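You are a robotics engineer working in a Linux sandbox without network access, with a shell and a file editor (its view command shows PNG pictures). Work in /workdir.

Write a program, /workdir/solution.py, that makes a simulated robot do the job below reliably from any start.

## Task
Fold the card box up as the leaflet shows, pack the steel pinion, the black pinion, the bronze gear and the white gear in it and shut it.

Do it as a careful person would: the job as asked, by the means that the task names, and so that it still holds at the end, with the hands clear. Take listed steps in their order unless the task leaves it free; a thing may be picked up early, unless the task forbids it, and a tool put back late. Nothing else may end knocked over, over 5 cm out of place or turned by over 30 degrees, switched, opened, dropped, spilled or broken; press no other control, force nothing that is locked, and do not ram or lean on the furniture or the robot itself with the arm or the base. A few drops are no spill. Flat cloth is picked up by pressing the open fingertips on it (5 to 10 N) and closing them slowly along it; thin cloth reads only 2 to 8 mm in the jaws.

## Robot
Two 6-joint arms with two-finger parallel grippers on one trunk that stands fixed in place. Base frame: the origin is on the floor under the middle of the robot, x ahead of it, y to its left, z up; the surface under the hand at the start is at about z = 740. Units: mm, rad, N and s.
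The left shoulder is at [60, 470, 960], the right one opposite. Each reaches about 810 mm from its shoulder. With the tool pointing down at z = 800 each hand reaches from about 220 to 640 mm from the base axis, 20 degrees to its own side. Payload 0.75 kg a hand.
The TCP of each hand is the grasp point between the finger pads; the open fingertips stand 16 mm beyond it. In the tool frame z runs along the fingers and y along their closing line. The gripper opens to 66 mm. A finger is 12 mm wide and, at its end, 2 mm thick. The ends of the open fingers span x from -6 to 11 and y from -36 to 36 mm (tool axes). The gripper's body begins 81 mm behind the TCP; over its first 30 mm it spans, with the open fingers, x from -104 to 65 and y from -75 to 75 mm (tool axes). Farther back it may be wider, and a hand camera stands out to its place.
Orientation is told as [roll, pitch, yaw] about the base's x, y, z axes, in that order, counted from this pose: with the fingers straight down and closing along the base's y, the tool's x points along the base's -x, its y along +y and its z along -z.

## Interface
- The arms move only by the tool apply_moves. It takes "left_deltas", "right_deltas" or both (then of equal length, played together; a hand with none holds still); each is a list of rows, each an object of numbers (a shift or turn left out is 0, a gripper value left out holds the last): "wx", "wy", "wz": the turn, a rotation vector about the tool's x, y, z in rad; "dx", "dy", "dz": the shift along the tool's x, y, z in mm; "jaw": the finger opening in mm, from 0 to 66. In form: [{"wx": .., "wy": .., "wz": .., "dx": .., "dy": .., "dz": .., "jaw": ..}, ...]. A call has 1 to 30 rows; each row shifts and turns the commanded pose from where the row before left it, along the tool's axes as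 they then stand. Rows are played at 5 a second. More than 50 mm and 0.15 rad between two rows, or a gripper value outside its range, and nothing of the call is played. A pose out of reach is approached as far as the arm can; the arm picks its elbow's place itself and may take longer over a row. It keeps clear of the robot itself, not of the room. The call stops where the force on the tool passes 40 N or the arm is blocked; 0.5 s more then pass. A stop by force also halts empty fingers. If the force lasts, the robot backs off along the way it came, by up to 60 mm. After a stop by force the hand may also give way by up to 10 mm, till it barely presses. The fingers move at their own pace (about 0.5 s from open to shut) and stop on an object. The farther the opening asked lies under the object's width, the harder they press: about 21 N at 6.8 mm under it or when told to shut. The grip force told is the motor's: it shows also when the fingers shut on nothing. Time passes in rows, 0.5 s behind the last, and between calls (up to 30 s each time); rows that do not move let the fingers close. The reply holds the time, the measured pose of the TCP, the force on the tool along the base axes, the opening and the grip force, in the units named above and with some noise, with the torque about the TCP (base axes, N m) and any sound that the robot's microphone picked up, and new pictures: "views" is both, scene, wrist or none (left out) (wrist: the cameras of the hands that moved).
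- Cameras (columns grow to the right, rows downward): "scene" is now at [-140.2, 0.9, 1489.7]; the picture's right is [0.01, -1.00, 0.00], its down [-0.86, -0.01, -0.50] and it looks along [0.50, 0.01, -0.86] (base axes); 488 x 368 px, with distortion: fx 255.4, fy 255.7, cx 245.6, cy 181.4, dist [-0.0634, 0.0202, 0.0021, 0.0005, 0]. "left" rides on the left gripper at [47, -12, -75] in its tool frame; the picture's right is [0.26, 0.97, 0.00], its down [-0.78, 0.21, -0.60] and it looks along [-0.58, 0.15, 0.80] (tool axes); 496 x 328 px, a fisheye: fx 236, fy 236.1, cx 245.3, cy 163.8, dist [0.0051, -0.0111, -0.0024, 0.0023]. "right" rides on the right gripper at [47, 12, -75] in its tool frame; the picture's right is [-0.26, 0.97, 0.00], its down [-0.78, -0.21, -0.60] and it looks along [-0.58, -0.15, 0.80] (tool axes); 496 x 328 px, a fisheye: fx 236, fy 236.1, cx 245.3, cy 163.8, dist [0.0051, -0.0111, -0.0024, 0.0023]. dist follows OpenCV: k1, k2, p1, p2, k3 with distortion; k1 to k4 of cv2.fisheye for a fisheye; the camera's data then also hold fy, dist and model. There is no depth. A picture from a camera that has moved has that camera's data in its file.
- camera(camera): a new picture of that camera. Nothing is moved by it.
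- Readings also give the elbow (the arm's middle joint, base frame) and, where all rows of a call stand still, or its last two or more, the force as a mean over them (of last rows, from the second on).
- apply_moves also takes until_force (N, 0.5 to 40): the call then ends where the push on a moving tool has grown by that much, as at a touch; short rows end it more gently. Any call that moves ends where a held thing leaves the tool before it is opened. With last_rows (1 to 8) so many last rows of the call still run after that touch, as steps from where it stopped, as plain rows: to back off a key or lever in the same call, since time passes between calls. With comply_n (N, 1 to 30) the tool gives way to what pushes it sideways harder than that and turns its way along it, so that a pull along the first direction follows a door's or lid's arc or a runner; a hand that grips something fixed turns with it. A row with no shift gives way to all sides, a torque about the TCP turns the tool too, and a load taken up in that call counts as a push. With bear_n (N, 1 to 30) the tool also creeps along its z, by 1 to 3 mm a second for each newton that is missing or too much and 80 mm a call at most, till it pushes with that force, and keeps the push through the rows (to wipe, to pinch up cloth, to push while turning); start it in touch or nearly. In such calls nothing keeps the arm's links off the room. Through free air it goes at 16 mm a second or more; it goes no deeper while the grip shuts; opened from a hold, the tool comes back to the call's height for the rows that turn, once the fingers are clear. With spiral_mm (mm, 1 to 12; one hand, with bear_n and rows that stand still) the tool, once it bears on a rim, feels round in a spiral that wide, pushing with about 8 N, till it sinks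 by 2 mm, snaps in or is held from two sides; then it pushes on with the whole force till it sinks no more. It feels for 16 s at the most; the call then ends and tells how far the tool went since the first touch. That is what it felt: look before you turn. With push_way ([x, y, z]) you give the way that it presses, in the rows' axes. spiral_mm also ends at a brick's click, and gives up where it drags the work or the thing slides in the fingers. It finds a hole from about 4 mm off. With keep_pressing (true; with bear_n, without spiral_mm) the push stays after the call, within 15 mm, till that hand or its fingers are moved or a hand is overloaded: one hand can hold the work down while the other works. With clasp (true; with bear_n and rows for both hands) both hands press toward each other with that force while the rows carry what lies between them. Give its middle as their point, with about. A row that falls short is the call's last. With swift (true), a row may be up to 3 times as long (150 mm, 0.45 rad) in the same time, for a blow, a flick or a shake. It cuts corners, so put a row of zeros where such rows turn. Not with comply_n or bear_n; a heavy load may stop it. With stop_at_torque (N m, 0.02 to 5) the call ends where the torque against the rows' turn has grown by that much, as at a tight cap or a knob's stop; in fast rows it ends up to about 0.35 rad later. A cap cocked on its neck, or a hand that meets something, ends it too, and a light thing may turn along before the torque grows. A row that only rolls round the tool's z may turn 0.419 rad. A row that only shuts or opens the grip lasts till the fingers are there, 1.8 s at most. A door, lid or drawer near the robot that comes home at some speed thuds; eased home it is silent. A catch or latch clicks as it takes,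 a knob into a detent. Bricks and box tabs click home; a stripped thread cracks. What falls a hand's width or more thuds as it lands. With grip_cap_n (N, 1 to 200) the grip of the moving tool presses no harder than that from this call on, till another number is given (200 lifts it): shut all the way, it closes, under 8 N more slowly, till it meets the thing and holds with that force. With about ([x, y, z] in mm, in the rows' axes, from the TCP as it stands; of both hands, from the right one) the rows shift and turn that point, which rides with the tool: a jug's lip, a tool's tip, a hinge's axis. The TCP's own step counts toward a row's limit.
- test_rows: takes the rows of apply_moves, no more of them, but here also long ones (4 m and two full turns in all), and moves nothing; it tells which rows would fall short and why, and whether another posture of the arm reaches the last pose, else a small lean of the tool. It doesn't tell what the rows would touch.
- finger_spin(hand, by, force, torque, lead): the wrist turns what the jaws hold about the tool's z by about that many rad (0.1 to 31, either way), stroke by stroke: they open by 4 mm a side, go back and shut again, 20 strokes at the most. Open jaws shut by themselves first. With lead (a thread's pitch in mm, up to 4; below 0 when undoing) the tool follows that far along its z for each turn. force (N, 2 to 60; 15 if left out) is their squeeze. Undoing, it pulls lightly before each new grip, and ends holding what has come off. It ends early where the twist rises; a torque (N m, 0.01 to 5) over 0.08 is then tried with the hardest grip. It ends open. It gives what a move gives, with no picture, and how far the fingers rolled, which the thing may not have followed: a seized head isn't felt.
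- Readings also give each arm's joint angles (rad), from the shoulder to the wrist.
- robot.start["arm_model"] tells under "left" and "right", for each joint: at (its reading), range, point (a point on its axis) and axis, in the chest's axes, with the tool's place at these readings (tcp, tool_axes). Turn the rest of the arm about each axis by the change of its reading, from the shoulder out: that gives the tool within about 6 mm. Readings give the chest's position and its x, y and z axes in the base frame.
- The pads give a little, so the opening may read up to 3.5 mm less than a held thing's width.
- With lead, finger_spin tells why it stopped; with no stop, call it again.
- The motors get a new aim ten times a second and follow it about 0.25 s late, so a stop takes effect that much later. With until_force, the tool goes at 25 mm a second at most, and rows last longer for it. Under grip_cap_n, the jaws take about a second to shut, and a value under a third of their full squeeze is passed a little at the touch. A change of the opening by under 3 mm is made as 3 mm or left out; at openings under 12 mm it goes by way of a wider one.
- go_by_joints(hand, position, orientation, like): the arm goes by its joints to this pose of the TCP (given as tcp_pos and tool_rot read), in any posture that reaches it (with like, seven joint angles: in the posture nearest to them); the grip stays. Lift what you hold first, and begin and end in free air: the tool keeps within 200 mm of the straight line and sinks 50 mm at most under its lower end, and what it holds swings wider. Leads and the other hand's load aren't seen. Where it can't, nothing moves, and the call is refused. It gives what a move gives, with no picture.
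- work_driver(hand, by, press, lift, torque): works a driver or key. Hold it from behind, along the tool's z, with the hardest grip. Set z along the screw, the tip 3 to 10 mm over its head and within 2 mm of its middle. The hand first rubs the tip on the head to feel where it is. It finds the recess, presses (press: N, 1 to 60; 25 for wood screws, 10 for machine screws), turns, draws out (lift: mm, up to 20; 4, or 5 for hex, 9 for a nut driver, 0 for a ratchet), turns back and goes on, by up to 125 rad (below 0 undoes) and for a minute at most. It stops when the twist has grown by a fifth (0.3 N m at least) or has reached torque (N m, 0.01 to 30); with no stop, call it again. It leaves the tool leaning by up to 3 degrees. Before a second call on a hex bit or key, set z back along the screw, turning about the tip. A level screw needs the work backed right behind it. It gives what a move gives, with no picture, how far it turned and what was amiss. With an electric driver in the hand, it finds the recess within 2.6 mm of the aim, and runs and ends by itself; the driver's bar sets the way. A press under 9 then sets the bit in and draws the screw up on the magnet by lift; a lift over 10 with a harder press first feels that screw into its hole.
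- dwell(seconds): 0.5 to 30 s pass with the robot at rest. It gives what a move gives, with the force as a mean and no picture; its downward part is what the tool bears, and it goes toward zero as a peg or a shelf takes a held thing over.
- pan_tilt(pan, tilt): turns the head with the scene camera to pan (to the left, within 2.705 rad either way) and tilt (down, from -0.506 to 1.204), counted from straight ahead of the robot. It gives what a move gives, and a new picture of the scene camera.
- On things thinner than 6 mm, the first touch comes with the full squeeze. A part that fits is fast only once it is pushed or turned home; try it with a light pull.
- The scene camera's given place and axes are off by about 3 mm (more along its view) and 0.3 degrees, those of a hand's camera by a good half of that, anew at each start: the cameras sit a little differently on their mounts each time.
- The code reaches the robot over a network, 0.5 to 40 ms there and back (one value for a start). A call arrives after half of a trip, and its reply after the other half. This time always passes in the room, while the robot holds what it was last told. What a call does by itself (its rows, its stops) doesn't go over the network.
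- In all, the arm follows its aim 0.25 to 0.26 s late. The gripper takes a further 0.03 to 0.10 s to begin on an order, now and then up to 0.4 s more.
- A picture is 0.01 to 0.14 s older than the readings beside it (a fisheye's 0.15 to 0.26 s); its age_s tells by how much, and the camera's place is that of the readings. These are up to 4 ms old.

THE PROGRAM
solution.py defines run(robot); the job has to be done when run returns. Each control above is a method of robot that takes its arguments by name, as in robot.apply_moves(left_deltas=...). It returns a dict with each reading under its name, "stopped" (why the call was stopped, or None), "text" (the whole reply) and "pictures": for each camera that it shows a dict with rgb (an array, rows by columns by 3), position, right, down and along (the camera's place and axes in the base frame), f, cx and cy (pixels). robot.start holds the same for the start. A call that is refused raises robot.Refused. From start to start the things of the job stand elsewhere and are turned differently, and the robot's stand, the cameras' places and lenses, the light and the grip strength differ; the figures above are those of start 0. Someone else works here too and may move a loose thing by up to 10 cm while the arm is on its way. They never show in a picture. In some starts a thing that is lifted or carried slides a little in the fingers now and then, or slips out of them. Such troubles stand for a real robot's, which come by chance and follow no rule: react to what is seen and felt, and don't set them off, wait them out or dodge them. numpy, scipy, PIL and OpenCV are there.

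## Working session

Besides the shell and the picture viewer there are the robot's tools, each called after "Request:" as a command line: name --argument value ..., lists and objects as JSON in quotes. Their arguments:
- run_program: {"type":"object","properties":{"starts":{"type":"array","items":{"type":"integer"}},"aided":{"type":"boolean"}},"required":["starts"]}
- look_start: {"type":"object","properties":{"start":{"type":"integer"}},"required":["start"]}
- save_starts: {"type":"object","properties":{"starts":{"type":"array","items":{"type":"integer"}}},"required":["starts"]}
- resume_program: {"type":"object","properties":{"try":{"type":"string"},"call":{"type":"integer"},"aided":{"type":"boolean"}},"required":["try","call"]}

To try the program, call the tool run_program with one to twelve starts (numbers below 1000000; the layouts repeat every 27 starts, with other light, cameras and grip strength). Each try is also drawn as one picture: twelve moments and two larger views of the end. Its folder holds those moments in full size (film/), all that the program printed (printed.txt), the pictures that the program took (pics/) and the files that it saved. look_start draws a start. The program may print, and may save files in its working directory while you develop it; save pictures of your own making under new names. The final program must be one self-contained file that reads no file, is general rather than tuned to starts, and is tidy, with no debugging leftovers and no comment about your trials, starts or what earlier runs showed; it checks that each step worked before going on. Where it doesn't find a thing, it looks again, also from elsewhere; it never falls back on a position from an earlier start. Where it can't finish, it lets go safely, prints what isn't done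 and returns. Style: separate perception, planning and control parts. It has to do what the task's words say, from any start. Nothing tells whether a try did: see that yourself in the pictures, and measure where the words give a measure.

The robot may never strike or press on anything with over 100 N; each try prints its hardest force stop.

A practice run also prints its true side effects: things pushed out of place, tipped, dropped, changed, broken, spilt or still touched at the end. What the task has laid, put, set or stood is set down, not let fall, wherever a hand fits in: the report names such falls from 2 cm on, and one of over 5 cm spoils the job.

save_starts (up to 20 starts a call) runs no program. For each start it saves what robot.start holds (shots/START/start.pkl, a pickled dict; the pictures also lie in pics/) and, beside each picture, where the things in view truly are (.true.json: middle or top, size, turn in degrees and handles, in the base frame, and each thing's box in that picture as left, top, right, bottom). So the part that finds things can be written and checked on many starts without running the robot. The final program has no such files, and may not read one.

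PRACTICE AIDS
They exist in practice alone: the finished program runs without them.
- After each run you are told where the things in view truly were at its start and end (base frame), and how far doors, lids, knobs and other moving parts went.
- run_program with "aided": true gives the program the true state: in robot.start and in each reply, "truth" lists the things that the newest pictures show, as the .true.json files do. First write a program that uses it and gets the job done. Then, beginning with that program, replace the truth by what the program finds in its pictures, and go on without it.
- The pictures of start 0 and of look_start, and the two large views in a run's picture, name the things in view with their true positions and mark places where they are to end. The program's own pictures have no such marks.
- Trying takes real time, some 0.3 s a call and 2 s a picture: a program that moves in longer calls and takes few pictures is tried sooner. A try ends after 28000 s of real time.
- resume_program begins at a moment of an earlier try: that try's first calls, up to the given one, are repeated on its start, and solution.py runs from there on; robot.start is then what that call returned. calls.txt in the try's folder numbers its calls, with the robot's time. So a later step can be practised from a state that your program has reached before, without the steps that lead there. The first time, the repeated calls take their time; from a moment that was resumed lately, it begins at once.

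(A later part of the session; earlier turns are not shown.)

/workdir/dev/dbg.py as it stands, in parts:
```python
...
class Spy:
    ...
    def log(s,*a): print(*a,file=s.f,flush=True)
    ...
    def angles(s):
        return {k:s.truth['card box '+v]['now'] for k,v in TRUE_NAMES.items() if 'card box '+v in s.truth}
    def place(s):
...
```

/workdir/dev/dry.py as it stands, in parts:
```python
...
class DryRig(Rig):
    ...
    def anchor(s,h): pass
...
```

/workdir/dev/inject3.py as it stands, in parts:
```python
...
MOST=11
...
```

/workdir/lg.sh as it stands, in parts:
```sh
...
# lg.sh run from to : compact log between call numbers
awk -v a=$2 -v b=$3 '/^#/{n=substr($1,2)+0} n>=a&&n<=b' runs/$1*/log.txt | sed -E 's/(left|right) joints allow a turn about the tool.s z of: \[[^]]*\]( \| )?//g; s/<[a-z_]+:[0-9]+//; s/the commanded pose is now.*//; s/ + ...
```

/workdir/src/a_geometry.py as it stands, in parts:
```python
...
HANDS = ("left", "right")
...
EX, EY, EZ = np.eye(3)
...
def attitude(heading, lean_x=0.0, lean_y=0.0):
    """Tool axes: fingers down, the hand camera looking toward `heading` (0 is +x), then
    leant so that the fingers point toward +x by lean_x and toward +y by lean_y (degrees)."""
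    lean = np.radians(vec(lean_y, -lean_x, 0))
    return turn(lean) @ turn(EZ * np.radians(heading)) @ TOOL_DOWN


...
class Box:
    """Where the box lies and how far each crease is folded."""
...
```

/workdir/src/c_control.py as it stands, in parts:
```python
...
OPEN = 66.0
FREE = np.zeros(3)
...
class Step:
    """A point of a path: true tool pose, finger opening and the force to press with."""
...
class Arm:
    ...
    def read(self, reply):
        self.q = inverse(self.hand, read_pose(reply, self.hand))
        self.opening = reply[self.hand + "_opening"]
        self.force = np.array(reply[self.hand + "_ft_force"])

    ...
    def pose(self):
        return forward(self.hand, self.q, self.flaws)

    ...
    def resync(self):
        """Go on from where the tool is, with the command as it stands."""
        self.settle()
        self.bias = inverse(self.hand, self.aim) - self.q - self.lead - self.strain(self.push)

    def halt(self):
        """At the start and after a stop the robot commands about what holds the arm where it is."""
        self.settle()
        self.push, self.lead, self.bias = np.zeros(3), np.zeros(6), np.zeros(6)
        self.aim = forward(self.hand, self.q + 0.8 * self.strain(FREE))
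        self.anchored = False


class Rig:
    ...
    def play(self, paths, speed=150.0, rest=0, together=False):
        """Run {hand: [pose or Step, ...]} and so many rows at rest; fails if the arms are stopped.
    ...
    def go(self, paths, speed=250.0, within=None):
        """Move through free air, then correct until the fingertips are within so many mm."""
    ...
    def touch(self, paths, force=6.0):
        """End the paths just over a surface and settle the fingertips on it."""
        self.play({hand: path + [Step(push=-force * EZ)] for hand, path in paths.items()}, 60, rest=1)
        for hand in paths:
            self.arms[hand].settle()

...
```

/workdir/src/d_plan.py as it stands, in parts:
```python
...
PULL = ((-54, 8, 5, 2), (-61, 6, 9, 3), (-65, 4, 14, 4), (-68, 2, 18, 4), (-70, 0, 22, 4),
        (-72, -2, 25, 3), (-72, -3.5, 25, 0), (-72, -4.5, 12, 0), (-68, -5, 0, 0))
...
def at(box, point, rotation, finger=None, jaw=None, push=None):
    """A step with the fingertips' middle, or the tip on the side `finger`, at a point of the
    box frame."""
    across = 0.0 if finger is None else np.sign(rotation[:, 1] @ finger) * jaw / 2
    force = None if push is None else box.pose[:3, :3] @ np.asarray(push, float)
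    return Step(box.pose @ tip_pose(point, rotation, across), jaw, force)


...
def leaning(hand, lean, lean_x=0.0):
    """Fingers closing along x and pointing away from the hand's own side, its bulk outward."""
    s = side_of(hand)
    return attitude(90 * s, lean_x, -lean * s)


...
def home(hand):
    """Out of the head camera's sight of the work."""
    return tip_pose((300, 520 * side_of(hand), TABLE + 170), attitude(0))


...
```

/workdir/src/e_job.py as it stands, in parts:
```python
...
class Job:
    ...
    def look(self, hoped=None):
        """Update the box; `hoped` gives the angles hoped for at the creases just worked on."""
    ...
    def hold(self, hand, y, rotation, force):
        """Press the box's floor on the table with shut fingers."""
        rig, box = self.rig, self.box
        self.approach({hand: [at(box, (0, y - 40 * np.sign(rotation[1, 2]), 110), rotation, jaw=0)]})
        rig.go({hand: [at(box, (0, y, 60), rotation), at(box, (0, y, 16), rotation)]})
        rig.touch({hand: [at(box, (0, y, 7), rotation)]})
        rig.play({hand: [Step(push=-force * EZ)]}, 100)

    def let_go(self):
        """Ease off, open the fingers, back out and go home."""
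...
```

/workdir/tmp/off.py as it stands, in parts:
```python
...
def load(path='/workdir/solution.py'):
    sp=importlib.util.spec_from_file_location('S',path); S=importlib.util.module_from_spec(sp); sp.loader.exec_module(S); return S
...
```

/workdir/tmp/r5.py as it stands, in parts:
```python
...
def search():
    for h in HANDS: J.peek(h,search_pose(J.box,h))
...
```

```bash
cd /workdir; cat src/a_geometry.py | sed -n 95,224p; sed -n 1,350p src/b_perception.py | grep -n "^def \|^class \|    def "
```

```text
def inverse(hand, pose):
    """Joint angles (elbow up) for a tool pose; the arm is stretched if it is too far."""
    sign = -side_of(hand)
    wrist = pose[:3, 3] - 200 * pose[:3, 2] - shoulder(hand)
    azimuth, out = np.arctan2(wrist[1], wrist[0]), np.hypot(wrist[0], wrist[1])
    upper, span = np.hypot(59.5, 300), np.linalg.norm(wrist)
    bend = np.arccos(min(1.0, (upper ** 2 + span ** 2 - 300 ** 2) / (2 * upper * span)))
    rise = np.arctan2(wrist[2], out) + bend
    fore = np.arctan2(wrist[2] - upper * np.sin(rise), out - upper * np.cos(rise))
    q1 = np.arctan2(300, 59.5) - rise
    m = (turn(EZ * azimuth) @ turn(-EY * fore)).T @ pose[:3, :3] @ FLANGE.T
    return vec(sign * azimuth, q1, np.pi / 2 - fore - q1, sign * np.arctan2(m[1, 0], -m[2, 0]),
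               np.arccos(np.clip(m[0, 0], -1, 1)), sign * np.arctan2(m[0, 1], m[0, 2]))


def read_pose(reply, hand):
    rotation = Rotation.from_euler("xyz", reply[hand + "_tool_rot"]).as_matrix()
    return frame(rotation @ TOOL_DOWN, reply[hand + "_tcp_pos"])


def attitude(heading, lean_x=0.0, lean_y=0.0):
    """Tool axes: fingers down, the hand camera looking toward `heading` (0 is +x), then
    leant so that the fingers point toward +x by lean_x and toward +y by lean_y (degrees)."""
    lean = np.radians(vec(lean_y, -lean_x, 0))
    return turn(lean) @ turn(EZ * np.radians(heading)) @ TOOL_DOWN


def tip_pose(point, rotation, across=0.0):
    """Tool pose that puts the middle between the fingertips, or a place `across` it along
    the closing line, at a point."""
    return frame(rotation, np.asarray(point, float) - rotation @ vec(TIP_X, across, TIP))


class Camera:
    """A picture with its lens model and its pose in the base frame."""

    def __init__(self, data):
        u, _, vt = np.linalg.svd(np.array([data["right"], data["down"], data["along"]], float).T)
        self.pose = frame(u @ vt, data["position"])
        self.focal = vec(data["f"], data.get("fy", data["f"]))
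        self.centre = vec(data["cx"], data["cy"])
        self.dist = np.asarray(data.get("dist", np.zeros(5)), float)
        self.fisheye = data.get("model") == "fisheye"
        self.rgb = data["rgb"]

    def _distort(self, ab):
        k, r2 = self.dist, (ab ** 2).sum(-1, keepdims=True)
        a, b = ab[..., :1], ab[..., 1:]
        skew = np.concatenate([2 * k[2] * a * b + k[3] * (r2 + 2 * a * a),
                               k[2] * (r2 + 2 * b * b) + 2 * k[3] * a * b], -1)
        return ab * (1 + r2 * (k[0] + r2 * (k[1] + r2 * k[4]))) + skew

    def _stretch(self, angle):
        k, a2 = self.dist, angle ** 2
        return 1 + a2 * (k[0] + a2 * (k[1] + a2 * (k[2] + a2 * k[3])))

    def project(self, points, pose=None):
        pose = self.pose if pose is None else pose
        local = (np.asarray(points, float) - pose[:3, 3]) @ pose[:3, :3]
        if self.fisheye:
            out = np.maximum(np.linalg.norm(local[..., :2], axis=-1, keepdims=True), 1e-9)
            angle = np.arctan2(out, local[..., 2:])
            flat = local[..., :2] / out * angle * self._stretch(np.minimum(angle, 1.5))
        else:
            flat = self._distort(np.clip(local[..., :2] / np.maximum(local[..., 2:], 1), -2, 2))
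        return flat * self.focal + self.centre


def mirrored(half):
    return half + [(-x, y) for x, y in reversed(half)]


def blank_panels():
    """name: (parent, point on the crease, crease axis, outline) in the flat blank.

    The box frame lies on the table under the middle of the floor panel, with y toward the lid.
    """
    panels = {
        "floor": (None, None, None, mirrored([(81.5, 81.5), (81.5, -81.5)])),
        "front": ("floor", (0, -81.5), -EX, mirrored([(82.5, -81.5), (82.5, -134.7)])),
        "rim": ("front", (0, -134.7), -EX, mirrored([(78.7, -134.7), (78.7, -141.4)])),
        "inner": ("rim", (0, -141.4), -EX, mirrored(
            [(78.5, -141.4), (76.3, -193), (61, -193), (60, -196), (29, -196), (28, -193)])),
        "back": ("floor", (0, 81.5), EX, mirrored([(81.5, 134.6), (81.5, 81.5)])),
        "lid": ("back", (0, 134.6), EX, mirrored([(78, 287.4), (78, 134.6)])),
        "flap": ("lid", (0, 287.4), EX, mirrored([(60.6, 331.5), (72.6, 287.4)])),
    }
    wing = [(77, 279.4), (122, 263.6), (122, 190), (117, 179), (111.7, 169), (105.5, 159.3),
            (99.5, 152), (92.6, 146), (85.7, 141.7), (77, 139.5)]
    ear = [(84.5, 78.2), (84.5, 138.2), (122.2, 138.2), (132.7, 119), (132.7, 78.2)]
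    for name, s in (("far", 1), ("near", -1)):
        side = [(81.5 * s, 78.2), (134.7 * s, 78.2), (134.7 * s, -78.2), (81.5 * s, -78.2)]
        panels[name + " side"] = ("floor", (81.5 * s, 0), -s * EY, side)
        panels[name + " wing"] = ("lid", (77 * s, 0), -s * EY, [(s * x, y) for x, y in wing])
        for end, e in (("back", 1), ("front", -1)):
            panels[f"{name} {end} ear"] = (name + " side", (0, 78.2 * e), e * EX,
                                           [(s * x, e * y) for x, y in ear])
    return panels


PANELS = blank_panels()


class Box:
    """Where the box lies and how far each crease is folded."""

    def __init__(self, place, angles=None):
        self.place = np.array(place, float)
        self.angles = {name: 0.0 for name in PANELS if name != "floor"}
        self.angles.update(angles or {})

    @property
    def pose(self):
        return table_frame(*self.place)

    def folded(self, angles):
        return Box(self.place, {**self.angles, **angles})

    def panel_frames(self):
        """For each panel, the map from the flat blank to the box frame."""
        frames = {"floor": np.eye(4)}
        for name, (parent, point, axis, _) in PANELS.items():
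            if parent:
                pivot, r = vec(*point, CARD / 2), turn(axis * np.radians(self.angles[name]))
                frames[name] = frames[parent] @ frame(r, pivot - r @ pivot)
        return frames


12:def border_samples(step=5.0):
32:def placed(box, chosen=ROUGH):
38:def paint(shape, pixels, chosen=ROUGH):
47:def sample(image, pixels):
51:def red_gain(rgb):
59:class View(Camera):
66:    def __init__(self, data, gain, name, q=None):
76:    def pose_for(self, mounts, flaws):
80:    def table_grid(self, low, high, cell, height=0):
85:    def silhouette(self, box):
88:    def mismatch(self, box):
93:    def single_out(self, box):
98:    def outline(self, box, pose):
109:        def covered(offset):
115:    def edges(self, box, pose, reach):
131:class Edges:
134:    def __init__(self, view, chosen, pixels, normals):
137:    def misses(self, box, pose):
142:def adjust(views, model, spread, reaches):
152:        def misses(x):
168:def search_box(view, box, turns):
187:def search_creases(views, box, ranges, likely):
190:    def cost(trial):
206:def fit_box(views, box, unsure=()):
208:    def changed(values):
219:def find_box(views, before, hoped):
221:    def candidate(angles, bonus):
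237:def is_there(view, box):
243:def nudge(values):
248:def calibrate(views, box):
253:    def unpack(values):
258:    def model(values):
267:def convex_cover(mask):
274:def dark_on_floor(view, box):
276:    def square(half, height):
285:def foreign_share(view, box, pixels):
297:def leaflet_in(view, pixels, foreign, known):
304:def find_gears(view, box, eager=False):
307:    def mean(amount, zone):
310:    def share(amount, zone):
332:def centred(middles, cells, weights):
344:def bare_spots(view, box):
```

```bash
cd /workdir; cat > tmp/lockstat.py <<'E'
import glob,re,sys
for d in sorted(sum((glob.glob('/workdir/runs/'+p) for p in sys.argv[1:]),[])):
    try: L=open(d+'/log.txt').read().split('\n')
    except: continue
    st={}; out=[]; on=False
    for l in L:
        for k,v in re.findall(r'\b(Fr|Rim|In|fS|nS|fF|nF)=(-?\d+)',l if l.startswith('#') else ''): st[k]=int(v)
        if l.startswith('==') : 
            on='locking' in l
            if on: out.append('| S%d/%d F%d/%d'%(st.get('nS',0),st.get('fS',0),st.get('nF',0),st.get('fF',0))); k=0
        if on and l.startswith('#'):
            m=re.search(r'R\((-?\d+),(-?\d+),(-?\d+)\) e\S+ F\((\S+)\)',l)
            w=l.split()[1].split(':')[0]
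            if w in('roll_front','lock_front'):
                k+=1
                if k in(2,3): out.append('%d/%d/%d y%s z%s'%(st['Fr'],st['Rim'],st['In'],m[2],m[3]) if m else '-')
                if 'click' in l: out.append('click@%d'%k)
                if k==9: out.append('-> %d/%d/%d z%s'%(st['Fr'],st['Rim'],st['In'],m[3]) if m else '-')
    if out: print(d.split('/')[-1],' '.join(out))
E
python3 tmp/lockstat.py '06[5-7]*' '07*'
```

```text
Traceback (most recent call last):
  File "/workdir/tmp/lockstat.py", line 15, in <module>
    k+=1
TypeError: can only concatenate str (not "int") to str
```

```bash
cd /workdir; cat > dev/lock.py <<'E'
STOP_AT='raising the back wall'; MOST=4
E
cat build.py; cat dev/full.py | head -3; cat dev/inject3.py | head -20
```

```text
#!/usr/bin/env python3
# build.py [exp.py [state.pkl ...]] : concatenates src (+ dev helpers and an experiment) into solution.py
import sys,glob,base64,pickle,os
s=''.join(open(f).read() for f in sorted(glob.glob('/workdir/src/*.py')))
if len(sys.argv)>1:
    s+='\n\n'+open('/workdir/dev/dbg.py').read()
    s+='\nSTATE=%r\n'%[os.path.abspath(f) for f in sys.argv[2:]]
    s+=open(sys.argv[1]).read()
compile(s,'solution.py','exec'); open('/workdir/solution.py','w').write(s)


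# spoil the packing: a gear set down between the slots unnoticed, one let go in the tray, one let go behind the box
MOST=11
DROPS={'left':['ok','off'],'right':['tray','lane']}
def put_(job,hand,rotation,way,floor):
    if 'packing' in job.doing and way[-1][1]==HIGH and DROPS[hand]:
        rig=job.rig; seed=int(abs(job.box.place[0])*1000); rng=np.random.default_rng(seed)
        if len(DROPS['left'])+len(DROPS['right'])==4 and seed%2: DROPS['left']=['lane','tray','ok']; DROPS['right']=['off','ok']
        kind=DROPS[hand].pop(0); mid=job.on_table((0,4)); to=mid-way[-1][0]; job.spy.log('INJECT',kind,hand)
        if kind=='ok': return Job.put(job,hand,rotation,way,floor)
        if kind=='off':
            spot=way[-1][0]+(np.sign(to[0])*22,0) if len(job.packed)<1 or hand=='left' else way[-1][0]
            return Job.put(job,hand,rotation,way[:-1]+[(spot,HIGH)],floor)
        if kind=='tray': p=way[-1][0]+to*rng.uniform(.3,.6); part=way+[(p,HIGH),(p,22)]
        else:
            low=[w for w in way if w[1]==LOW]; a,b=low[-2],low[-1]; i=[id(w) for w in way].index(id(a))
            part=way[:i+1]+[(a[0]+(b[0]-a[0])*rng.uniform(0.3,1.0)+rng.uniform(-8,8,2),12)]
        rig.go({hand:[Step(gear_pose(p,DISC+h,rotation),push=FREE) for p,h in part]},150)
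        rig.play({hand:[Step(jaw=rig.arms[hand].opening+10)]},rest=2); job.spy.log('INJECTED drop',kind,part[-1][0])
        raise Failure('INJECTED drop')
```

```bash
cd /workdir; sed -i 's/for k,v in re.findall/for kk,v in re.findall/; s/st\[k\]=int(v)/st[kk]=int(v)/' tmp/lockstat.py; python3 tmp/lockstat.py '06[67]*' '07*'; ./build.py dev/lock.py && python3 -c "import ast;ast.parse(open('solution.py').read())"
```

```text
066_start11 | S86/86 F86/86 90/97/48 y-80 z10 90/80/99 y-103 z10 click@3 -> 90/80/99 z57
066_start115 | S87/86 F87/86 90/98/45 y-79 z11 90/80/99 y-102 z12 click@3 -> 90/80/99 z68
066_start18 | S85/89 F87/87 89/97/47 y-76 z8 89/80/99 y-99 z11 -> 89/80/99 z64 click@10
066_start19 | S86/88 F87/86 90/98/46 y-78 z11 90/81/99 y-102 z12 click@3 -> 90/92/88 z58
066_start21 | S85/89 F87/86 90/98/45 y-77 z11 90/81/98 y-100 z10 click@3 -> 90/92/88 z57
066_start22 | S85/88 F87/86 90/98/44 y-77 z9 90/80/99 y-100 z10 click@3 -> 90/80/99 z57
066_start229 | S86/85 F87/86 90/98/43 y-77 z12 90/80/99 y-100 z12 click@3 -> 90/93/86 z56
066_start23 | S86/88 F87/87 90/98/42 y-76 z12 90/80/99 y-98 z13 click@3 -> 90/83/96 z59
066_start25 | S88/87 F87/86 90/98/45 y-78 z11 90/80/99 y-101 z10 click@3 -> 90/80/99 z58
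066_start26 | S87/87 F87/86 90/98/47 y-79 z9 90/80/99 y-101 z10 click@3 -> 90/80/99 z58
066_start286 | S84/88 F87/86 90/98/45 y-78 z9 90/80/99 y-101 z10 click@3 -> 90/91/89 z56
066_start8 | S88/87 F87/86 90/98/46 y-78 z8 90/80/99 y-101 z10 click@3 -> 90/89/90 z56
067_start172 | S85/88 F87/86 90/98/44 y-76 z13 90/80/99 y-99 z14 click@3 -> 90/91/88 z59
067_start22 | S86/85 F87/86 90/98/42 y-79 z13 90/80/99 y-104 z13 click@3 -> 90/91/88 z56
067_start229 | S85/88 F87/86 90/98/43 y-76 z11 90/80/99 y-99 z14 click@3 -> 90/90/89 z57
067_start30 | S92/89 F88/87 90/98/47 y-78 z8 90/80/99 y-100 z10 click@3 -> 90/85/94 z57
067_start32 | S90/87 F87/87 90/98/46 y-77 z9 90/80/99 y-100 z10 click@3 -> 90/80/99 z59
067_start41 | S84/86 F87/86 90/98/47 y-79 z9 90/81/98 y-101 z11 click@3 -> 90/90/89 z56
067_start47 | S85/88 F87/86 90/98/46 y-79 z10 90/80/99 y-102 z12 click@3 -> 90/91/88 z56
067_start51 | S84/89 F87/86 90/98/46 y-77 z11 90/80/99 y-99 z13 click@3 -> 90/91/88 z57
067_start55 | S86/88 F87/86 90/97/45 y-77 z12 90/80/99 y-101 z13 click@3 -> 90/90/89 z56
067_start63 | S85/88 F87/86 89/97/46 y-76 z8 89/80/99 y-97 z10 click@3 -> 89/92/87 z58
067_start77 | S84/88 F88/86 90/98/46 y-78 z11 90/80/99 y-99 z12 click@3 -> 90/88/92 z58
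067_start8 | S89/87 F87/86 90/97/45 y-79 z12 90/80/99 y-101 z12 click@3 -> 90/92/87 z56
070_start340 | S89/89 F87/86 90/98/48 y-80 z11 | S89/89 F87/87 87/87/32 y-71 z40 89/96/54 y-82 z8 click@4 -> 90/80/99 z58
070_start341 | S84/88 F87/87 90/98/44 y-77 z11 | S90/90 F88/87 90/86/28 y-69 z39 88/97/46 y-77 z10 click@4 -> 88/91/88 z56
070_start345 | S86/85 F87/86 90/97/46 y-77 z10 | S90/90 F87/87 90/85/32 y-70 z39 88/97/49 y-78 z8 click@4 -> 90/92/88 z57
070_start346 | S85/88 F87/86 90/98/48 y-81 z10 | S90/90 F88/87 90/84/30 y-71 z40 90/97/50 y-81 z9 click@8 -> 90/91/88 z58
070_start347 | S84/90 F87/86 90/98/46 y-77 z10 | S90/90 F88/87 90/87/30 y-68 z38 88/97/48 y-76 z8 click@4 -> 90/91/88 z57
070_start348 | S85/89 F87/87 90/98/46 y-77 z8 | S90/89 F88/87 89/88/30 y-69 z38 89/97/49 y-78 z8 click@4 -> 89/81/98 z67
072_start1002 | S88/87 F87/86 90/98/48 y-80 z9 90/80/99 y-101 z11 click@3 -> 90/93/86 z56
072_start1003 | S88/86 F86/86 90/98/45 y-78 z12 90/80/99 y-100 z12 click@3 -> 90/91/88 z56
072_start1005 | S87/86 F87/86 90/98/44 y-78 z14 90/81/98 y-99 z14 click@3 -> 90/91/88 z58
072_start1010 | S83/86 F86/86 90/98/49 y-82 z12 90/80/99 y-103 z13 click@3 -> 90/90/89 z56
076_start1007 | S86/84 F87/86 90/98/46 y-79 z11 90/80/99 y-102 z12 click@3 -> 90/92/87 z57
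076_start1016 | S85/84 F87/86 88/97/48 y-78 z10 88/79/100 y-101 z12 click@6 -> 88/91/88 z57
076_start1019 | S87/88 F87/87 90/98/44 y-78 z10 90/80/99 y-101 z10 click@3 -> 90/92/87 z56
076_start30 | S86/87 F87/86 90/98/45 y-77 z10 90/80/99 y-100 z11 click@3 -> 90/91/88 z56
```

Request:
run_program --starts '[1033,1016]' --aided true

```text
start 1033: the program ran to its end; ended at 795 s after 423 calls; force stops 0; side effects: none; picture: runs/078_start1033/film.png
truly, at the start (base frame, mm): card box middle [332.0, -46.0, 741.0], turned 11.0 degrees; steel pinion middle [472.0, 158.0, 749.0], turned 116.0 degrees; card box inside top [332.0, -44.0, 743.0], turned 11.0 degrees; black pinion middle [499.0, 48.0, 749.0], turned -167.0 degrees; bronze gear middle [491.0, -34.0, 749.0], turned -73.0 degrees; white gear middle [495.0, -233.0, 749.0], turned -177.0 degrees; card box front wall middle [354.0, -152.0, 741.0], turned to 0.0 degrees (shut 90.0, open 0.0); card box wall top middle [360.0, -181.0, 741.0], turned to 0.0 degrees (shut 90.0, open 0.0); card box inner wall middle [366.0, -210.0, 741.0], turned to 0.0 degrees (shut 90.0, open 0.0); card box left front ear middle [248.0, -172.0, 741.0], turned to -0.0 degrees (shut 90.0, open 0.0); card box back wall middle [311.0, 61.0, 741.0], turned to -0.0 degrees (shut 90.0, open 0.0); card box lid middle [291.0, 161.0, 741.0], turned to 0.0 degrees (shut 90.0, open 0.0); card box right back ear middle [417.0, 81.0, 742.0], turned to 0.0 degrees (shut 90.0, open 0.0); card box right lid wing middle [385.0, 184.0, 741.0], turned to 0.0 degrees (shut 90.0, open 0.0); card box left side middle [226.0, -67.0, 742.0], turned to -0.0 degrees (shut 90.0, open 0.0); card box right front ear middle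 [460.0, -130.0, 741.0], turned to 0.0 degrees (shut 90.0, open 0.0)
truly, at the end (base frame, mm): card box middle [373.0, 32.0, 741.0], turned 2.0 degrees; steel pinion middle [561.0, 460.0, 749.0], turned 117.0 degrees; card box inside top [373.0, 33.0, 743.0], turned 2.0 degrees; black pinion middle [487.0, 484.0, 749.0], turned -165.0 degrees; bronze gear middle [472.0, -481.0, 749.0], turned -73.0 degrees; white gear middle [559.0, -459.0, 749.0], turned -176.0 degrees; card box lid flap middle [360.0, 341.0, 742.0], turned to 0.1 degrees (shut 90.0, open 0.0); card box left lid wing middle [267.0, 242.0, 742.0], turned to 0.1 degrees (shut 90.0, open 0.0); card box lid middle [364.0, 243.0, 742.0], turned to -0.1 degrees (shut 90.0, open 0.0); card box right lid wing middle [462.0, 250.0, 742.0], turned to 0.2 degrees (shut 90.0, open 0.0); card box back wall middle [369.0, 140.0, 742.0], turned to 0.0 degrees (shut 90.0, open 0.0); card box left back ear middle [318.0, 109.0, 768.0], turned to 86.5 degrees (shut 90.0, open 0.0)
truly, parts that move: card box front wall turns from 90 (shut) to 0 (open) degrees: 0 at the start, -0.1 to 90.6 on the way, 89.5 at the end; card box wall top turns from 90 (shut) to 0 (open) degrees: 0 at the start, -0.4 to 97.5 on the way, 92.7 at the end; card box inner wall turns from 90 (shut) to 0 (open) degrees: 0 at the start, 0 to 98.8 on the way, 86.5 at the end; card box left front ear turns from 90 (shut) to 0 (open) degrees: -0 at the start, -58.9 to 146.2 on the way, 89.6 at the end; card box back wall turns from 90 (shut) to 0 (open) degrees: -0 at the start, -1.3 to 0.2 on the way, 0 at the end; card box lid turns from 90 (shut) to 0 (open) degrees: 0 at the start, -0.2 to 0.1 on the way, -0.1 at the end; card box right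 back ear turns from 90 (shut) to 0 (open) degrees: 0 at the start, -57.1 to 145.3 on the way, 85.6 at the end; card box right lid wing turns from 90 (shut) to 0 (open) degrees: 0 at the start, 0 to 0.2 on the way, 0.2 at the end
stopped at raising the back wall
calls 423 pics 60 t 795 real 804 {'the gears aside': 4}

start 1016: the program ran to its end; ended at 781 s after 422 calls; force stops 0; side effects: none; picture: runs/078_start1016/film.png
truly, at the start (base frame, mm): card box middle [316.0, 78.0, 741.0], turned 33.0 degrees; steel pinion middle [522.0, 225.0, 749.0], turned -134.0 degrees; card box inside top [315.0, 79.0, 743.0], turned 33.0 degrees; black pinion middle [506.0, 82.0, 749.0], turned 122.0 degrees; bronze gear middle [513.0, -49.0, 749.0], turned -73.0 degrees; white gear middle [538.0, -154.0, 749.0], turned -90.0 degrees; card box left front ear middle [286.0, -71.0, 741.0], turned to -0.0 degrees (shut 90.0, open 0.0); card box inner wall middle [409.0, -62.0, 741.0], turned to -0.0 degrees (shut 90.0, open 0.0); card box wall top middle [392.0, -37.0, 741.0], turned to -0.0 degrees (shut 90.0, open 0.0); card box front wall middle [376.0, -12.0, 741.0], turned to -0.0 degrees (shut 90.0, open 0.0); card box right back ear middle [347.0, 227.0, 741.0], turned to 0.0 degrees (shut 90.0, open 0.0); card box right lid wing middle [279.0, 311.0, 741.0], turned to 0.0 degrees (shut 90.0, open 0.0); card box left side middle [226.0, 18.0, 741.0], turned to -0.0 degrees (shut 90.0, open 0.0); card box right side middle [407.0, 138.0, 741.0], turned to -0.0 degrees (shut 90.0, open 0.0); card box right front ear middle [466.0, 48.0, 741.0], turned to -0.0 degrees (shut 90.0, open 0.0); card box back wall middle [257.0, 168.0, 741.0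], turned to -0.0 degrees (shut 90.0, open 0.0)
truly, at the end (base frame, mm): card box middle [378.0, 31.0, 741.0], turned 0.0 degrees; steel pinion middle [554.0, 458.0, 749.0], turned -133.0 degrees; card box inside top [378.0, 32.0, 743.0], turned 0.0 degrees; black pinion middle [474.0, 474.0, 749.0], turned 123.0 degrees; bronze gear middle [474.0, -471.0, 749.0], turned -72.0 degrees; white gear middle [557.0, -456.0, 749.0], turned -92.0 degrees; card box lid flap middle [376.0, 340.0, 742.0], turned to 0.5 degrees (shut 90.0, open 0.0); card box left lid wing middle [279.0, 245.0, 742.0], turned to 0.3 degrees (shut 90.0, open 0.0); card box lid middle [377.0, 242.0, 742.0], turned to -0.0 degrees (shut 90.0, open 0.0); card box right lid wing middle [474.0, 246.0, 742.0], turned to 0.2 degrees (shut 90.0, open 0.0); card box back wall middle [377.0, 139.0, 742.0], turned to 0.0 degrees (shut 90.0, open 0.0); card box left back ear middle [325.0, 110.0, 768.0], turned to 86.5 degrees (shut 90.0, open 0.0)
truly, parts that move: card box left front ear turns from 90 (shut) to 0 (open) degrees: -0 at the start, -65.5 to 147.8 on the way, 89.6 at the end; card box inner wall turns from 90 (shut) to 0 (open) degrees: -0 at the start, -0 to 98.5 on the way, 86.1 at the end; card box wall top turns from 90 (shut) to 0 (open) degrees: -0 at the start, -0.2 to 97.7 on the way, 93.1 at the end; card box front wall turns from 90 (shut) to 0 (open) degrees: -0 at the start, -0.2 to 90.5 on the way, 89.5 at the end; card box right back ear turns from 90 (shut) to 0 (open) degrees: 0 at the start, -59.9 to 146.4 on the way, 85.9 at the end; card box right lid wing turns from 90 (shut) to 0 (open) degrees: 0 at the start, 0 to 0.3 on the way, 0.2 at the end; card box left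 side turns from 90 (shut) to 0 (open) degrees: -0 at the start, -0 to 156.9 on the way, 90.1 at the end; card box right side turns from 90 (shut) to 0 (open) degrees: -0 at the start, -0 to 155.3 on the way, 90 at the end
stopped at raising the back wall
calls 422 pics 60 t 780 real 778 {'the gears aside': 4}
```

```bash
cd /workdir; python3 tmp/lockstat.py '078*'; sed -n 380,440p runs/077_start1033/calls.txt | tr '\n' ';'; ls runs/078_start1033/*.pkl | tr '\n' ' '; grep -n "==" runs/078_start1033/log.txt | tail -4
```

```text
078_start1016 | S87/88 F87/87 90/98/47 y-77 z9 90/81/98 y-98 z10 click@3 -> 90/81/98 z59
078_start1033 | S83/88 F86/87 90/98/47 y-79 z10 90/80/99 y-102 z10 click@3 -> 90/91/88 z56
380 700.6 s apply_moves;381 702.9 s apply_moves;382 705.7 s apply_moves;383 708.1 s apply_moves;384 708.8 s apply_moves;385 714.3 s dwell;386 716.1 s apply_moves;387 717.2 s apply_moves;388 721.6 s apply_moves;389 722.9 s apply_moves;390 727.5 s apply_moves;391 727.5 s camera;392 732.7 s apply_moves;393 732.7 s camera;394 734.1 s apply_moves;395 735.2 s apply_moves;396 736.4 s apply_moves;397 739.1 s apply_moves;398 744.3 s apply_moves;399 749.1 s apply_moves;400 751.7 s apply_moves;401 756.6 s apply_moves;402 757.8 s apply_moves;403 759.1 s apply_moves;404 760.5 s apply_moves;405 761.8 s apply_moves;406 763.2 s apply_moves;407 767.9 s apply_moves;408 769.3 s apply_moves;409 773.8 s apply_moves;410 773.9 s camera;411 779.8 s apply_moves;412 779.8 s camera;413 784.2 s apply_moves;414 790.0 s apply_moves;415 790.0 s camera;416 791.2 s apply_moves;417 792.3 s apply_moves;418 793.6 s apply_moves;419 795.0 s apply_moves;420 796.3 s apply_moves;421 797.7 s apply_moves;422 802.4 s apply_moves;423 802.5 s camera;424 808.2 s apply_moves;425 808.2 s camera;426 812.6 s apply_moves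;427 818.4 s apply_moves;428 818.5 s camera;429 819.6 s apply_moves;430 820.8 s apply_moves;431 822.1 s apply_moves;432 823.5 s apply_moves;433 824.8 s apply_moves;434 826.2 s apply_moves;435 831.0 s apply_moves;436 831.0 s camera;437 836.8 s apply_moves;438 836.8 s camera;439 841.2 s apply_moves;440 846.6 s apply_moves;runs/078_start1033/joints.pkl runs/078_start1033/look_050.pkl runs/078_start1033/look_066.pkl runs/078_start1033/look_082.pkl runs/078_start1033/look_097.pkl runs/078_start1033/look_113.pkl runs/078_start1033/look_124.pkl runs/078_start1033/look_135.pkl runs/078_start1033/look_181.pkl runs/078_start1033/look_192.pkl runs/078_start1033/look_203.pkl runs/078_start1033/look_249.pkl runs/078_start1033/look_260.pkl runs/078_start1033/look_305.pkl runs/078_start1033/look_316.pkl runs/078_start1033/look_358.pkl runs/078_start1033/look_400.pkl runs/078_start1033/look_423.pkl runs/078_start1033/state_050.pkl runs/078_start1033/state_066.pkl runs/078_start1033/state_082.pkl runs/078_start1033/state_097.pkl runs/078_start1033/state_181.pkl runs/078_start1033/state_249.pkl runs/078_start1033/state_305.pkl runs/078_start1033/state_358.pkl runs/078_start1033/state_400.pkl runs/078_start1033/state_423.pkl 382:== 358 t669 raising the front wall
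426:== 400 t737 locking the front wall
451:== 423 t795 raising the back wall
453:== 423 t795 end
```

```bash
cd /workdir; cat > dev/l1.py <<'E'
def reanchor(job):
    for h,a in job.rig.arms.items():
        a.read(job.rig.robot.start); a.halt(); job.rig.anchor(h)
    job.rig.go({h:[home(h)] for h in HANDS})
def script(job):
    reanchor(job); job.spy.gauge=job.spy.gauge
    job.box=Box(job.spy.place(),job.box.angles) if False else job.box
    job.look({"front":90,"rim":90,"inner":90}); job.spy.log({k:v for k,v in job.spy.angles().items()})
    rig,box=job.rig,job.box
    def finger(y, z, lean, side=EY, push=None):
        return at(box, (0, y, z), attitude(0, -5, lean), side, OPEN, push)
    job.hold("left", 20, leaning("left", 26), 27)
    rig.go({"right":[finger(-50,120,20),finger(-30,70,20),finger(-48,14,10)]},200,2)
    for y, lean, force, lift in PULL:
        rig.play({"right":[finger(y, 10, lean, push=(0, -force, lift))],"left":[Step(push=box.pose[:3, :3] @ (0, 0.6 * force, -27))]},40,together=True)
        job.spy.log({k:v for k,v in job.spy.angles().items() if k in('front','rim','inner')})
    rig.play({"right": [finger(-48, 14, 10), finger(-30, 70, 20), finger(-50, 120, 20)]}, 120)
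    job.let_go(); job.look({"front":90,"rim":90,"inner":90}); job.spy.log(job.spy.angles())
E
./build.py dev/l1.py runs/078_start1033/state_423.pkl; python3 - <<'E'
import pickle
s=pickle.load(open('/workdir/runs/078_start1033/state_423.pkl','rb')); print(s['box'], s['job'].keys())
E
```

```text
(array([3.74519686e+02, 3.28524569e+01, 4.11580755e-02]), {'front': np.float64(89.32836883965086), 'rim': np.float64(89.61252304183515), 'inner': np.float64(90.0), 'back': 0.0, 'lid': 0.0, 'flap': 0.0, 'far side': np.float64(90.96925254022918), 'far wing': 0.0, 'far back ear': np.float64(87.41619825839008), 'far front ear': np.float64(83.36775355184096), 'near side': np.float64(86.85560203132076), 'near wing': 0.0, 'near back ear': np.float64(87.0), 'near front ear': np.float64(87.40796197255585)}) dict_keys(['doing', 'unsure', 'presses', 'packed', 'tried'])
```

Request:
resume_program --try "077_start1033" --call 413 --aided true

```text
start 1033: the program ran to its end; ended at 844 s after 32 calls; force stops 0; side effects: none; picture: runs/079_start1033/film.png
truly, at the start (base frame, mm): card box middle [332.0, -46.0, 741.0], turned 11.0 degrees; steel pinion middle [472.0, 158.0, 749.0], turned 116.0 degrees; card box inside top [332.0, -44.0, 743.0], turned 11.0 degrees; black pinion middle [499.0, 48.0, 749.0], turned -167.0 degrees; bronze gear middle [491.0, -34.0, 749.0], turned -73.0 degrees; white gear middle [495.0, -233.0, 749.0], turned -177.0 degrees; card box front wall middle [354.0, -152.0, 741.0], turned to 0.0 degrees (shut 90.0, open 0.0); card box wall top middle [360.0, -181.0, 741.0], turned to 0.0 degrees (shut 90.0, open 0.0); card box inner wall middle [366.0, -210.0, 741.0], turned to 0.0 degrees (shut 90.0, open 0.0); card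 box left front ear middle [248.0, -172.0, 741.0], turned to -0.0 degrees (shut 90.0, open 0.0); card box back wall middle [311.0, 61.0, 741.0], turned to -0.0 degrees (shut 90.0, open 0.0); card box lid middle [291.0, 161.0, 741.0], turned to 0.0 degrees (shut 90.0, open 0.0); card box right back ear middle [417.0, 81.0, 742.0], turned to 0.0 degrees (shut 90.0, open 0.0); card box right lid wing middle [385.0, 184.0, 741.0], turned to 0.0 degrees (shut 90.0, open 0.0); card box left side middle [226.0, -67.0, 742.0], turned to -0.0 degrees (shut 90.0, open 0.0); card box right front ear middle [460.0, -130.0, 741.0], turned to 0.0 degrees (shut 90.0, open 0.0)
truly, at the end (base frame, mm): card box middle [373.0, 29.0, 741.0], turned 0.0 degrees; steel pinion middle [561.0, 462.0, 749.0], turned 117.0 degrees; card box inside top [373.0, 31.0, 743.0], turned 0.0 degrees; black pinion middle [483.0, 454.0, 749.0], turned -179.0 degrees; bronze gear middle [578.0, -377.0, 749.0], turned -73.0 degrees; white gear middle [557.0, -461.0, 749.0], turned -176.0 degrees; card box lid flap middle [371.0, 339.0, 742.0], turned to 0.1 degrees (shut 90.0, open 0.0); card box left lid wing middle [274.0, 243.0, 742.0], turned to 0.2 degrees (shut 90.0, open 0.0); card box lid middle [372.0, 240.0, 742.0], turned to -0.1 degrees (shut 90.0, open 0.0); card box right lid wing middle [469.0, 244.0, 742.0], turned to 0.2 degrees (shut 90.0, open 0.0); card box back wall middle [372.0, 137.0, 742.0], turned to 0.1 degrees (shut 90.0, open 0.0); card box left back ear middle [320.0, 109.0, 768.0], turned to 86.8 degrees (shut 90.0, open 0.0)
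truly, parts that move: card box front wall turns from 90 (shut) to 0 (open) degrees: 0 at the start, -0.1 to 90.5 on the way, 89.7 at the end; card box wall top turns from 90 (shut) to 0 (open) degrees: 0 at the start, -0.2 to 97.9 on the way, 75.5 at the end; card box inner wall turns from 90 (shut) to 0 (open) degrees: 0 at the start, 0 to 109.3 on the way, 103.4 at the end; card box left front ear turns from 90 (shut) to 0 (open) degrees: -0 at the start, -60.6 to 146.2 on the way, 89.6 at the end; card box back wall turns from 90 (shut) to 0 (open) degrees: -0 at the start, -0.4 to 0.3 on the way, 0.1 at the end; card box lid turns from 90 (shut) to 0 (open) degrees: 0 at the start, -0.2 to 0.1 on the way, -0.1 at the end; card box right back ear turns from 90 (shut) to 0 (open) degrees: 0 at the start, -55 to 146.8 on the way, 86 at the end; card box right lid wing turns from 90 (shut) to 0 (open) degrees: 0 at the start, 0 to 0.2 on the way, 0.2 at the end
DONE
calls 455 pics 5 t 844 real 55 {}
```

```bash
cd /workdir; sed -E 's/<[a-z_]+:[0-9]+//' runs/079_start1033/log.txt | cut -c1-260
```

```text
#424  go_by_joints box(375,31,2,0) Fr=90 Rim=93 In=86 Bk=0 Lid=-0 Fl=0 fS=90 nS=90 fW=0 nW=0 fB=86 nB=87 fF=90 nF=90 st(561,462,749,0) bl(483,454,749,0) br(578,-377,749,0) wh(557,-461,749,0) 
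#425  go_by_joints  
#426   L(-57,489,168) e(-1,-1,-2) F(-9,-3,-1) j66 R(-98,-550,170) e(0,0,0) F(10,-2,-1) j66  
#427 look:1231 pic scene  
#428 peek:1221  R(-121,-43,128) e(0,0,-1) F(-2,-12,-1) j66 Rim=70 In=108 
#429 peek:1221 pic right  
#430 peek:1222  R(-98,-548,168) e(0,2,-2) F(-8,2,-3) j66  
   LOOK (376,32,1.5) err(0.4,-0.4,-0.8) Fr=90 Rim=89[+20] In=90[-18] fS=92 fB=87 fF=83[-6] nS=87[-3] nB=87 nF=87 
{'front': 89.8, 'rim': 69.6, 'inner': 108.5, 'back': 0.1, 'lid': -0.1, 'flap': 0.1, 'far side': 90.3, 'near side': 90.1, 'far wing': 0.2, 'near wing': 0.2, 'far back ear': 86.0, 'near back ear': 86.8, 'far front ear': 89.6, 'near front ear': 89.6}
#431 approach:1249  L(2,60,107) e(1,0,-3) F(-6,7,2) j0  
#432 approach:1250 pic scene  
#433 hold:1271  L(0,21,14) e(-1,2,-2) F(3,-2,4) j0  
#434 hold:1272  L(-1,22,4) e(-2,3,-3) F(3,-2,10) j0  
#435 hold:1273  L(-1,23,4) e(0,0,-0) F(7,-6,23) j0  
#436   R(-3,-82,8) e(-3,0,0) F(-10,-11,3) j66  
#437   R(1,-81,8) e(1,1,0) F(0,0,3) j66  
#438   L(-1,23,4) e(-1,1,-0) F(-1,-4,23) j0 R(7,-92,7) e(7,-4,1) F(-4,-4,3) j66  
{'front': 89.8, 'rim': 69.6, 'inner': 108.3}
#439   L(-1,23,4) e(-1,1,-0) F(0,-6,25) j0 R(7,-105,4) e(7,-9,-2) F(2,2,-4) j66  
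{'front': 89.8, 'rim': 69.6, 'inner': 108.3}
#440   L(-1,23,4) e(-1,1,-0) F(4,-13,25) j0 R(6,-107,7) e(6,-8,-1) F(-7,1,-0) j66  
{'front': 89.9, 'rim': 70.8, 'inner': 109.3}
#441   L(-1,23,4) e(-1,1,-0) F(5,-15,24) j0 R(6,-107,8) e(5,-5,-1) F(-7,7,-3) j66  
{'front': 89.9, 'rim': 70.9, 'inner': 109.2}
#442   L(-1,24,4) e(-1,1,-0) F(2,-17,25) j0 R(7,-108,9) e(4,-5,-1) F(-8,11,-3) j66 box(373,31,1,0) 
{'front': 89.9, 'rim': 70.9, 'inner': 109.2}
#443   L(-1,25,4) e(-2,1,-0) F(2,-16,27) j0 R(7,-108,10) e(3,-4,-1) F(-10,14,-2) j66  
{'front': 89.9, 'rim': 71.0, 'inner': 109.2}
#444   L(-1,25,4) e(-2,1,-0) F(3,-16,25) j0 R(7,-108,11) e(3,-4,-1) F(-8,13,-0) j66  
{'front': 89.9, 'rim': 71.0, 'inner': 109.1}
#445   L(-1,26,4) e(-2,1,-0) F(3,-11,25) j0 R(7,-108,12) e(3,-4,-1) F(-8,-2,3) j66 Rim=72 
{'front': 89.9, 'rim': 71.7, 'inner': 108.4}
#446   L(-1,26,4) e(-2,1,-0) F(-2,-1,24) j0 R(4,-101,12) e(0,-1,-1) F(-9,-11,3) j66 Rim=75 In=104 
{'front': 89.7, 'rim': 74.9, 'inner': 104.0}
#447   R(3,-82,105) e(-1,-2,-4) F(10,11,-4) j66  
#448 let_go:1283  R(2,-83,105) e(-1,-3,-4) F(8,10,-4) j66  
#449 let_go:1285  R(-80,-553,171) e(0,-2,1) F(8,0,-3) j66  
#450 let_go:1283  L(0,24,6) e(0,-1,2) F(-2,1,-4) j0 box(373,29,0,0) 
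#451 let_go:1285  L(-70,489,172) e(1,0,2) F(10,0,1) j66  
#452 look:1231 pic scene  
#453 peek:1221  R(-121,-48,128) e(0,-1,-2) F(-2,-13,-1) j66  
#454 peek:1221 pic right  
#455 peek:1222  R(-78,-552,169) e(-1,-1,-1) F(-8,3,-3) j66  
   LOOK (374,30,0.2) err(0.4,-0.5,-0.2) Fr=90 Rim=90[+14] In=90[-13] fS=92 fB=88 fF=83[-6] nS=87[-3] nB=87 nF=87 
{'front': 89.7, 'rim': 75.5, 'inner': 103.4, 'back': 0.1, 'lid': -0.1, 'flap': 0.1, 'far side': 90.3, 'near side': 90.1, 'far wing': 0.2, 'near wing': 0.2, 'far back ear': 86.0, 'near back ear': 86.8, 'far front ear': 89.6, 'near front ear': 89.6}
end
== 455 t844 end
```

```bash
cd /workdir; cat > dev/l2.py <<'E'
def reanchor(job):
    for h,a in job.rig.arms.items():
        a.read(job.rig.robot.start); a.halt(); job.rig.anchor(h)
    job.rig.go({h:[home(h)] for h in HANDS})
def tell(job): job.spy.log('      ',{k:v for k,v in job.spy.angles().items() if k in('front','rim','inner')})
def press(job,y,lean,forces=(12,18,24),side=0):
    rig,box,rotation=job.rig,job.box,attitude(-90,-5,lean)
    job.spy.log('PRESS',y,lean,side)
    rig.go({"right": [at(box, (0, y, z), rotation, jaw=20) for z in (90, 66)]}, within=2)
    rig.touch({"right": [at(box, (0, y, 60), rotation)]}); tell(job)
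    for force in forces:
        rig.play({"right": [Step(push=-force * EZ+side*EY)]}, 40, rest=2); tell(job)
    rig.play({"right":[Step(push=FREE)]},rest=2); rig.arms['right'].resync(); tell(job)
    rig.go({"right":[at(box,(0,y,75),rotation)]}); tell(job)
def script(job):
    reanchor(job)
    job.look({"front":90,"rim":90,"inner":90}); tell(job)
    rig,box=job.rig,job.box
    rig.go({"right": [at(box, (0, -78, 100), attitude(-90,-5,-3), jaw=20)]})
    for y,lean in ((-78,-3),(-76,-3),(-74,-3),(-76,-10)):
        press(job,y,lean)
        if rig.clicks>=4: break
    job.let_go(); job.look({"front":90,"rim":90,"inner":90}); tell(job)
E
./build.py dev/l2.py runs/078_start1033/state_423.pkl
```

```text
(no output)
```

Request:
resume_program --try "077_start1033" --call 413 --aided true

```text
start 1033: the program ran to its end; ended at 859 s after 49 calls; force stops 0; side effects: none; picture: runs/080_start1033/film.png
truly, at the start (base frame, mm): card box middle [332.0, -46.0, 741.0], turned 11.0 degrees; steel pinion middle [472.0, 158.0, 749.0], turned 116.0 degrees; card box inside top [332.0, -44.0, 743.0], turned 11.0 degrees; black pinion middle [499.0, 48.0, 749.0], turned -167.0 degrees; bronze gear middle [491.0, -34.0, 749.0], turned -73.0 degrees; white gear middle [495.0, -233.0, 749.0], turned -177.0 degrees; card box front wall middle [354.0, -152.0, 741.0], turned to 0.0 degrees (shut 90.0, open 0.0); card box wall top middle [360.0, -181.0, 741.0], turned to 0.0 degrees (shut 90.0, open 0.0); card box inner wall middle [366.0, -210.0, 741.0], turned to 0.0 degrees (shut 90.0, open 0.0); card box left front ear middle [248.0, -172.0, 741.0], turned to -0.0 degrees (shut 90.0, open 0.0); card box back wall middle [311.0, 61.0,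 741.0], turned to -0.0 degrees (shut 90.0, open 0.0); card box lid middle [291.0, 161.0, 741.0], turned to 0.0 degrees (shut 90.0, open 0.0); card box right back ear middle [417.0, 81.0, 742.0], turned to 0.0 degrees (shut 90.0, open 0.0); card box right lid wing middle [385.0, 184.0, 741.0], turned to 0.0 degrees (shut 90.0, open 0.0); card box left side middle [226.0, -67.0, 742.0], turned to -0.0 degrees (shut 90.0, open 0.0); card box right front ear middle [460.0, -130.0, 741.0], turned to 0.0 degrees (shut 90.0, open 0.0)
truly, at the end (base frame, mm): card box middle [375.0, 31.0, 741.0], turned 2.0 degrees; steel pinion middle [561.0, 462.0, 749.0], turned 117.0 degrees; card box inside top [375.0, 33.0, 743.0], turned 2.0 degrees; black pinion middle [483.0, 454.0, 749.0], turned -179.0 degrees; bronze gear middle [578.0, -377.0, 749.0], turned -73.0 degrees; white gear middle [557.0, -461.0, 749.0], turned -176.0 degrees; card box lid flap middle [366.0, 341.0, 742.0], turned to 0.1 degrees (shut 90.0, open 0.0); card box left lid wing middle [272.0, 243.0, 742.0], turned to 0.2 degrees (shut 90.0, open 0.0); card box lid middle [369.0, 242.0, 741.0], turned to -0.0 degrees (shut 90.0, open 0.0); card box right lid wing middle [466.0, 249.0, 742.0], turned to 0.2 degrees (shut 90.0, open 0.0); card box back wall middle [372.0, 140.0, 741.0], turned to 0.0 degrees (shut 90.0, open 0.0); card box left back ear middle [321.0, 110.0, 768.0], turned to 86.8 degrees (shut 90.0, open 0.0)
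truly, parts that move: card box front wall turns from 90 (shut) to 0 (open) degrees: 0 at the start, 0 to 89.8 on the way, 89.7 at the end; card box wall top turns from 90 (shut) to 0 (open) degrees: 0 at the start, 0 to 70.6 on the way, 70.1 at the end; card box inner wall turns from 90 (shut) to 0 (open) degrees: 0 at the start, 0 to 108.5 on the way, 107 at the end; card box left front ear turns from 90 (shut) to 0 (open) degrees: -0 at the start, -0 to -0 on the way, -0 at the end; card box back wall turns from 90 (shut) to 0 (open) degrees: -0 at the start, -0.3 to 0.1 on the way, 0 at the end; card box lid turns from 90 (shut) to 0 (open) degrees: 0 at the start, -0.1 to 0.1 on the way, -0 at the end; card box right back ear turns from 90 (shut) to 0 (open) degrees: 0 at the start, 0 to 86 on the way, 86 at the end; card box right lid wing turns from 90 (shut) to 0 (open) degrees: 0 at the start, 0 to 0.2 on the way, 0.2 at the end
DONE
calls 472 pics 4 t 859 real 69 {}
```

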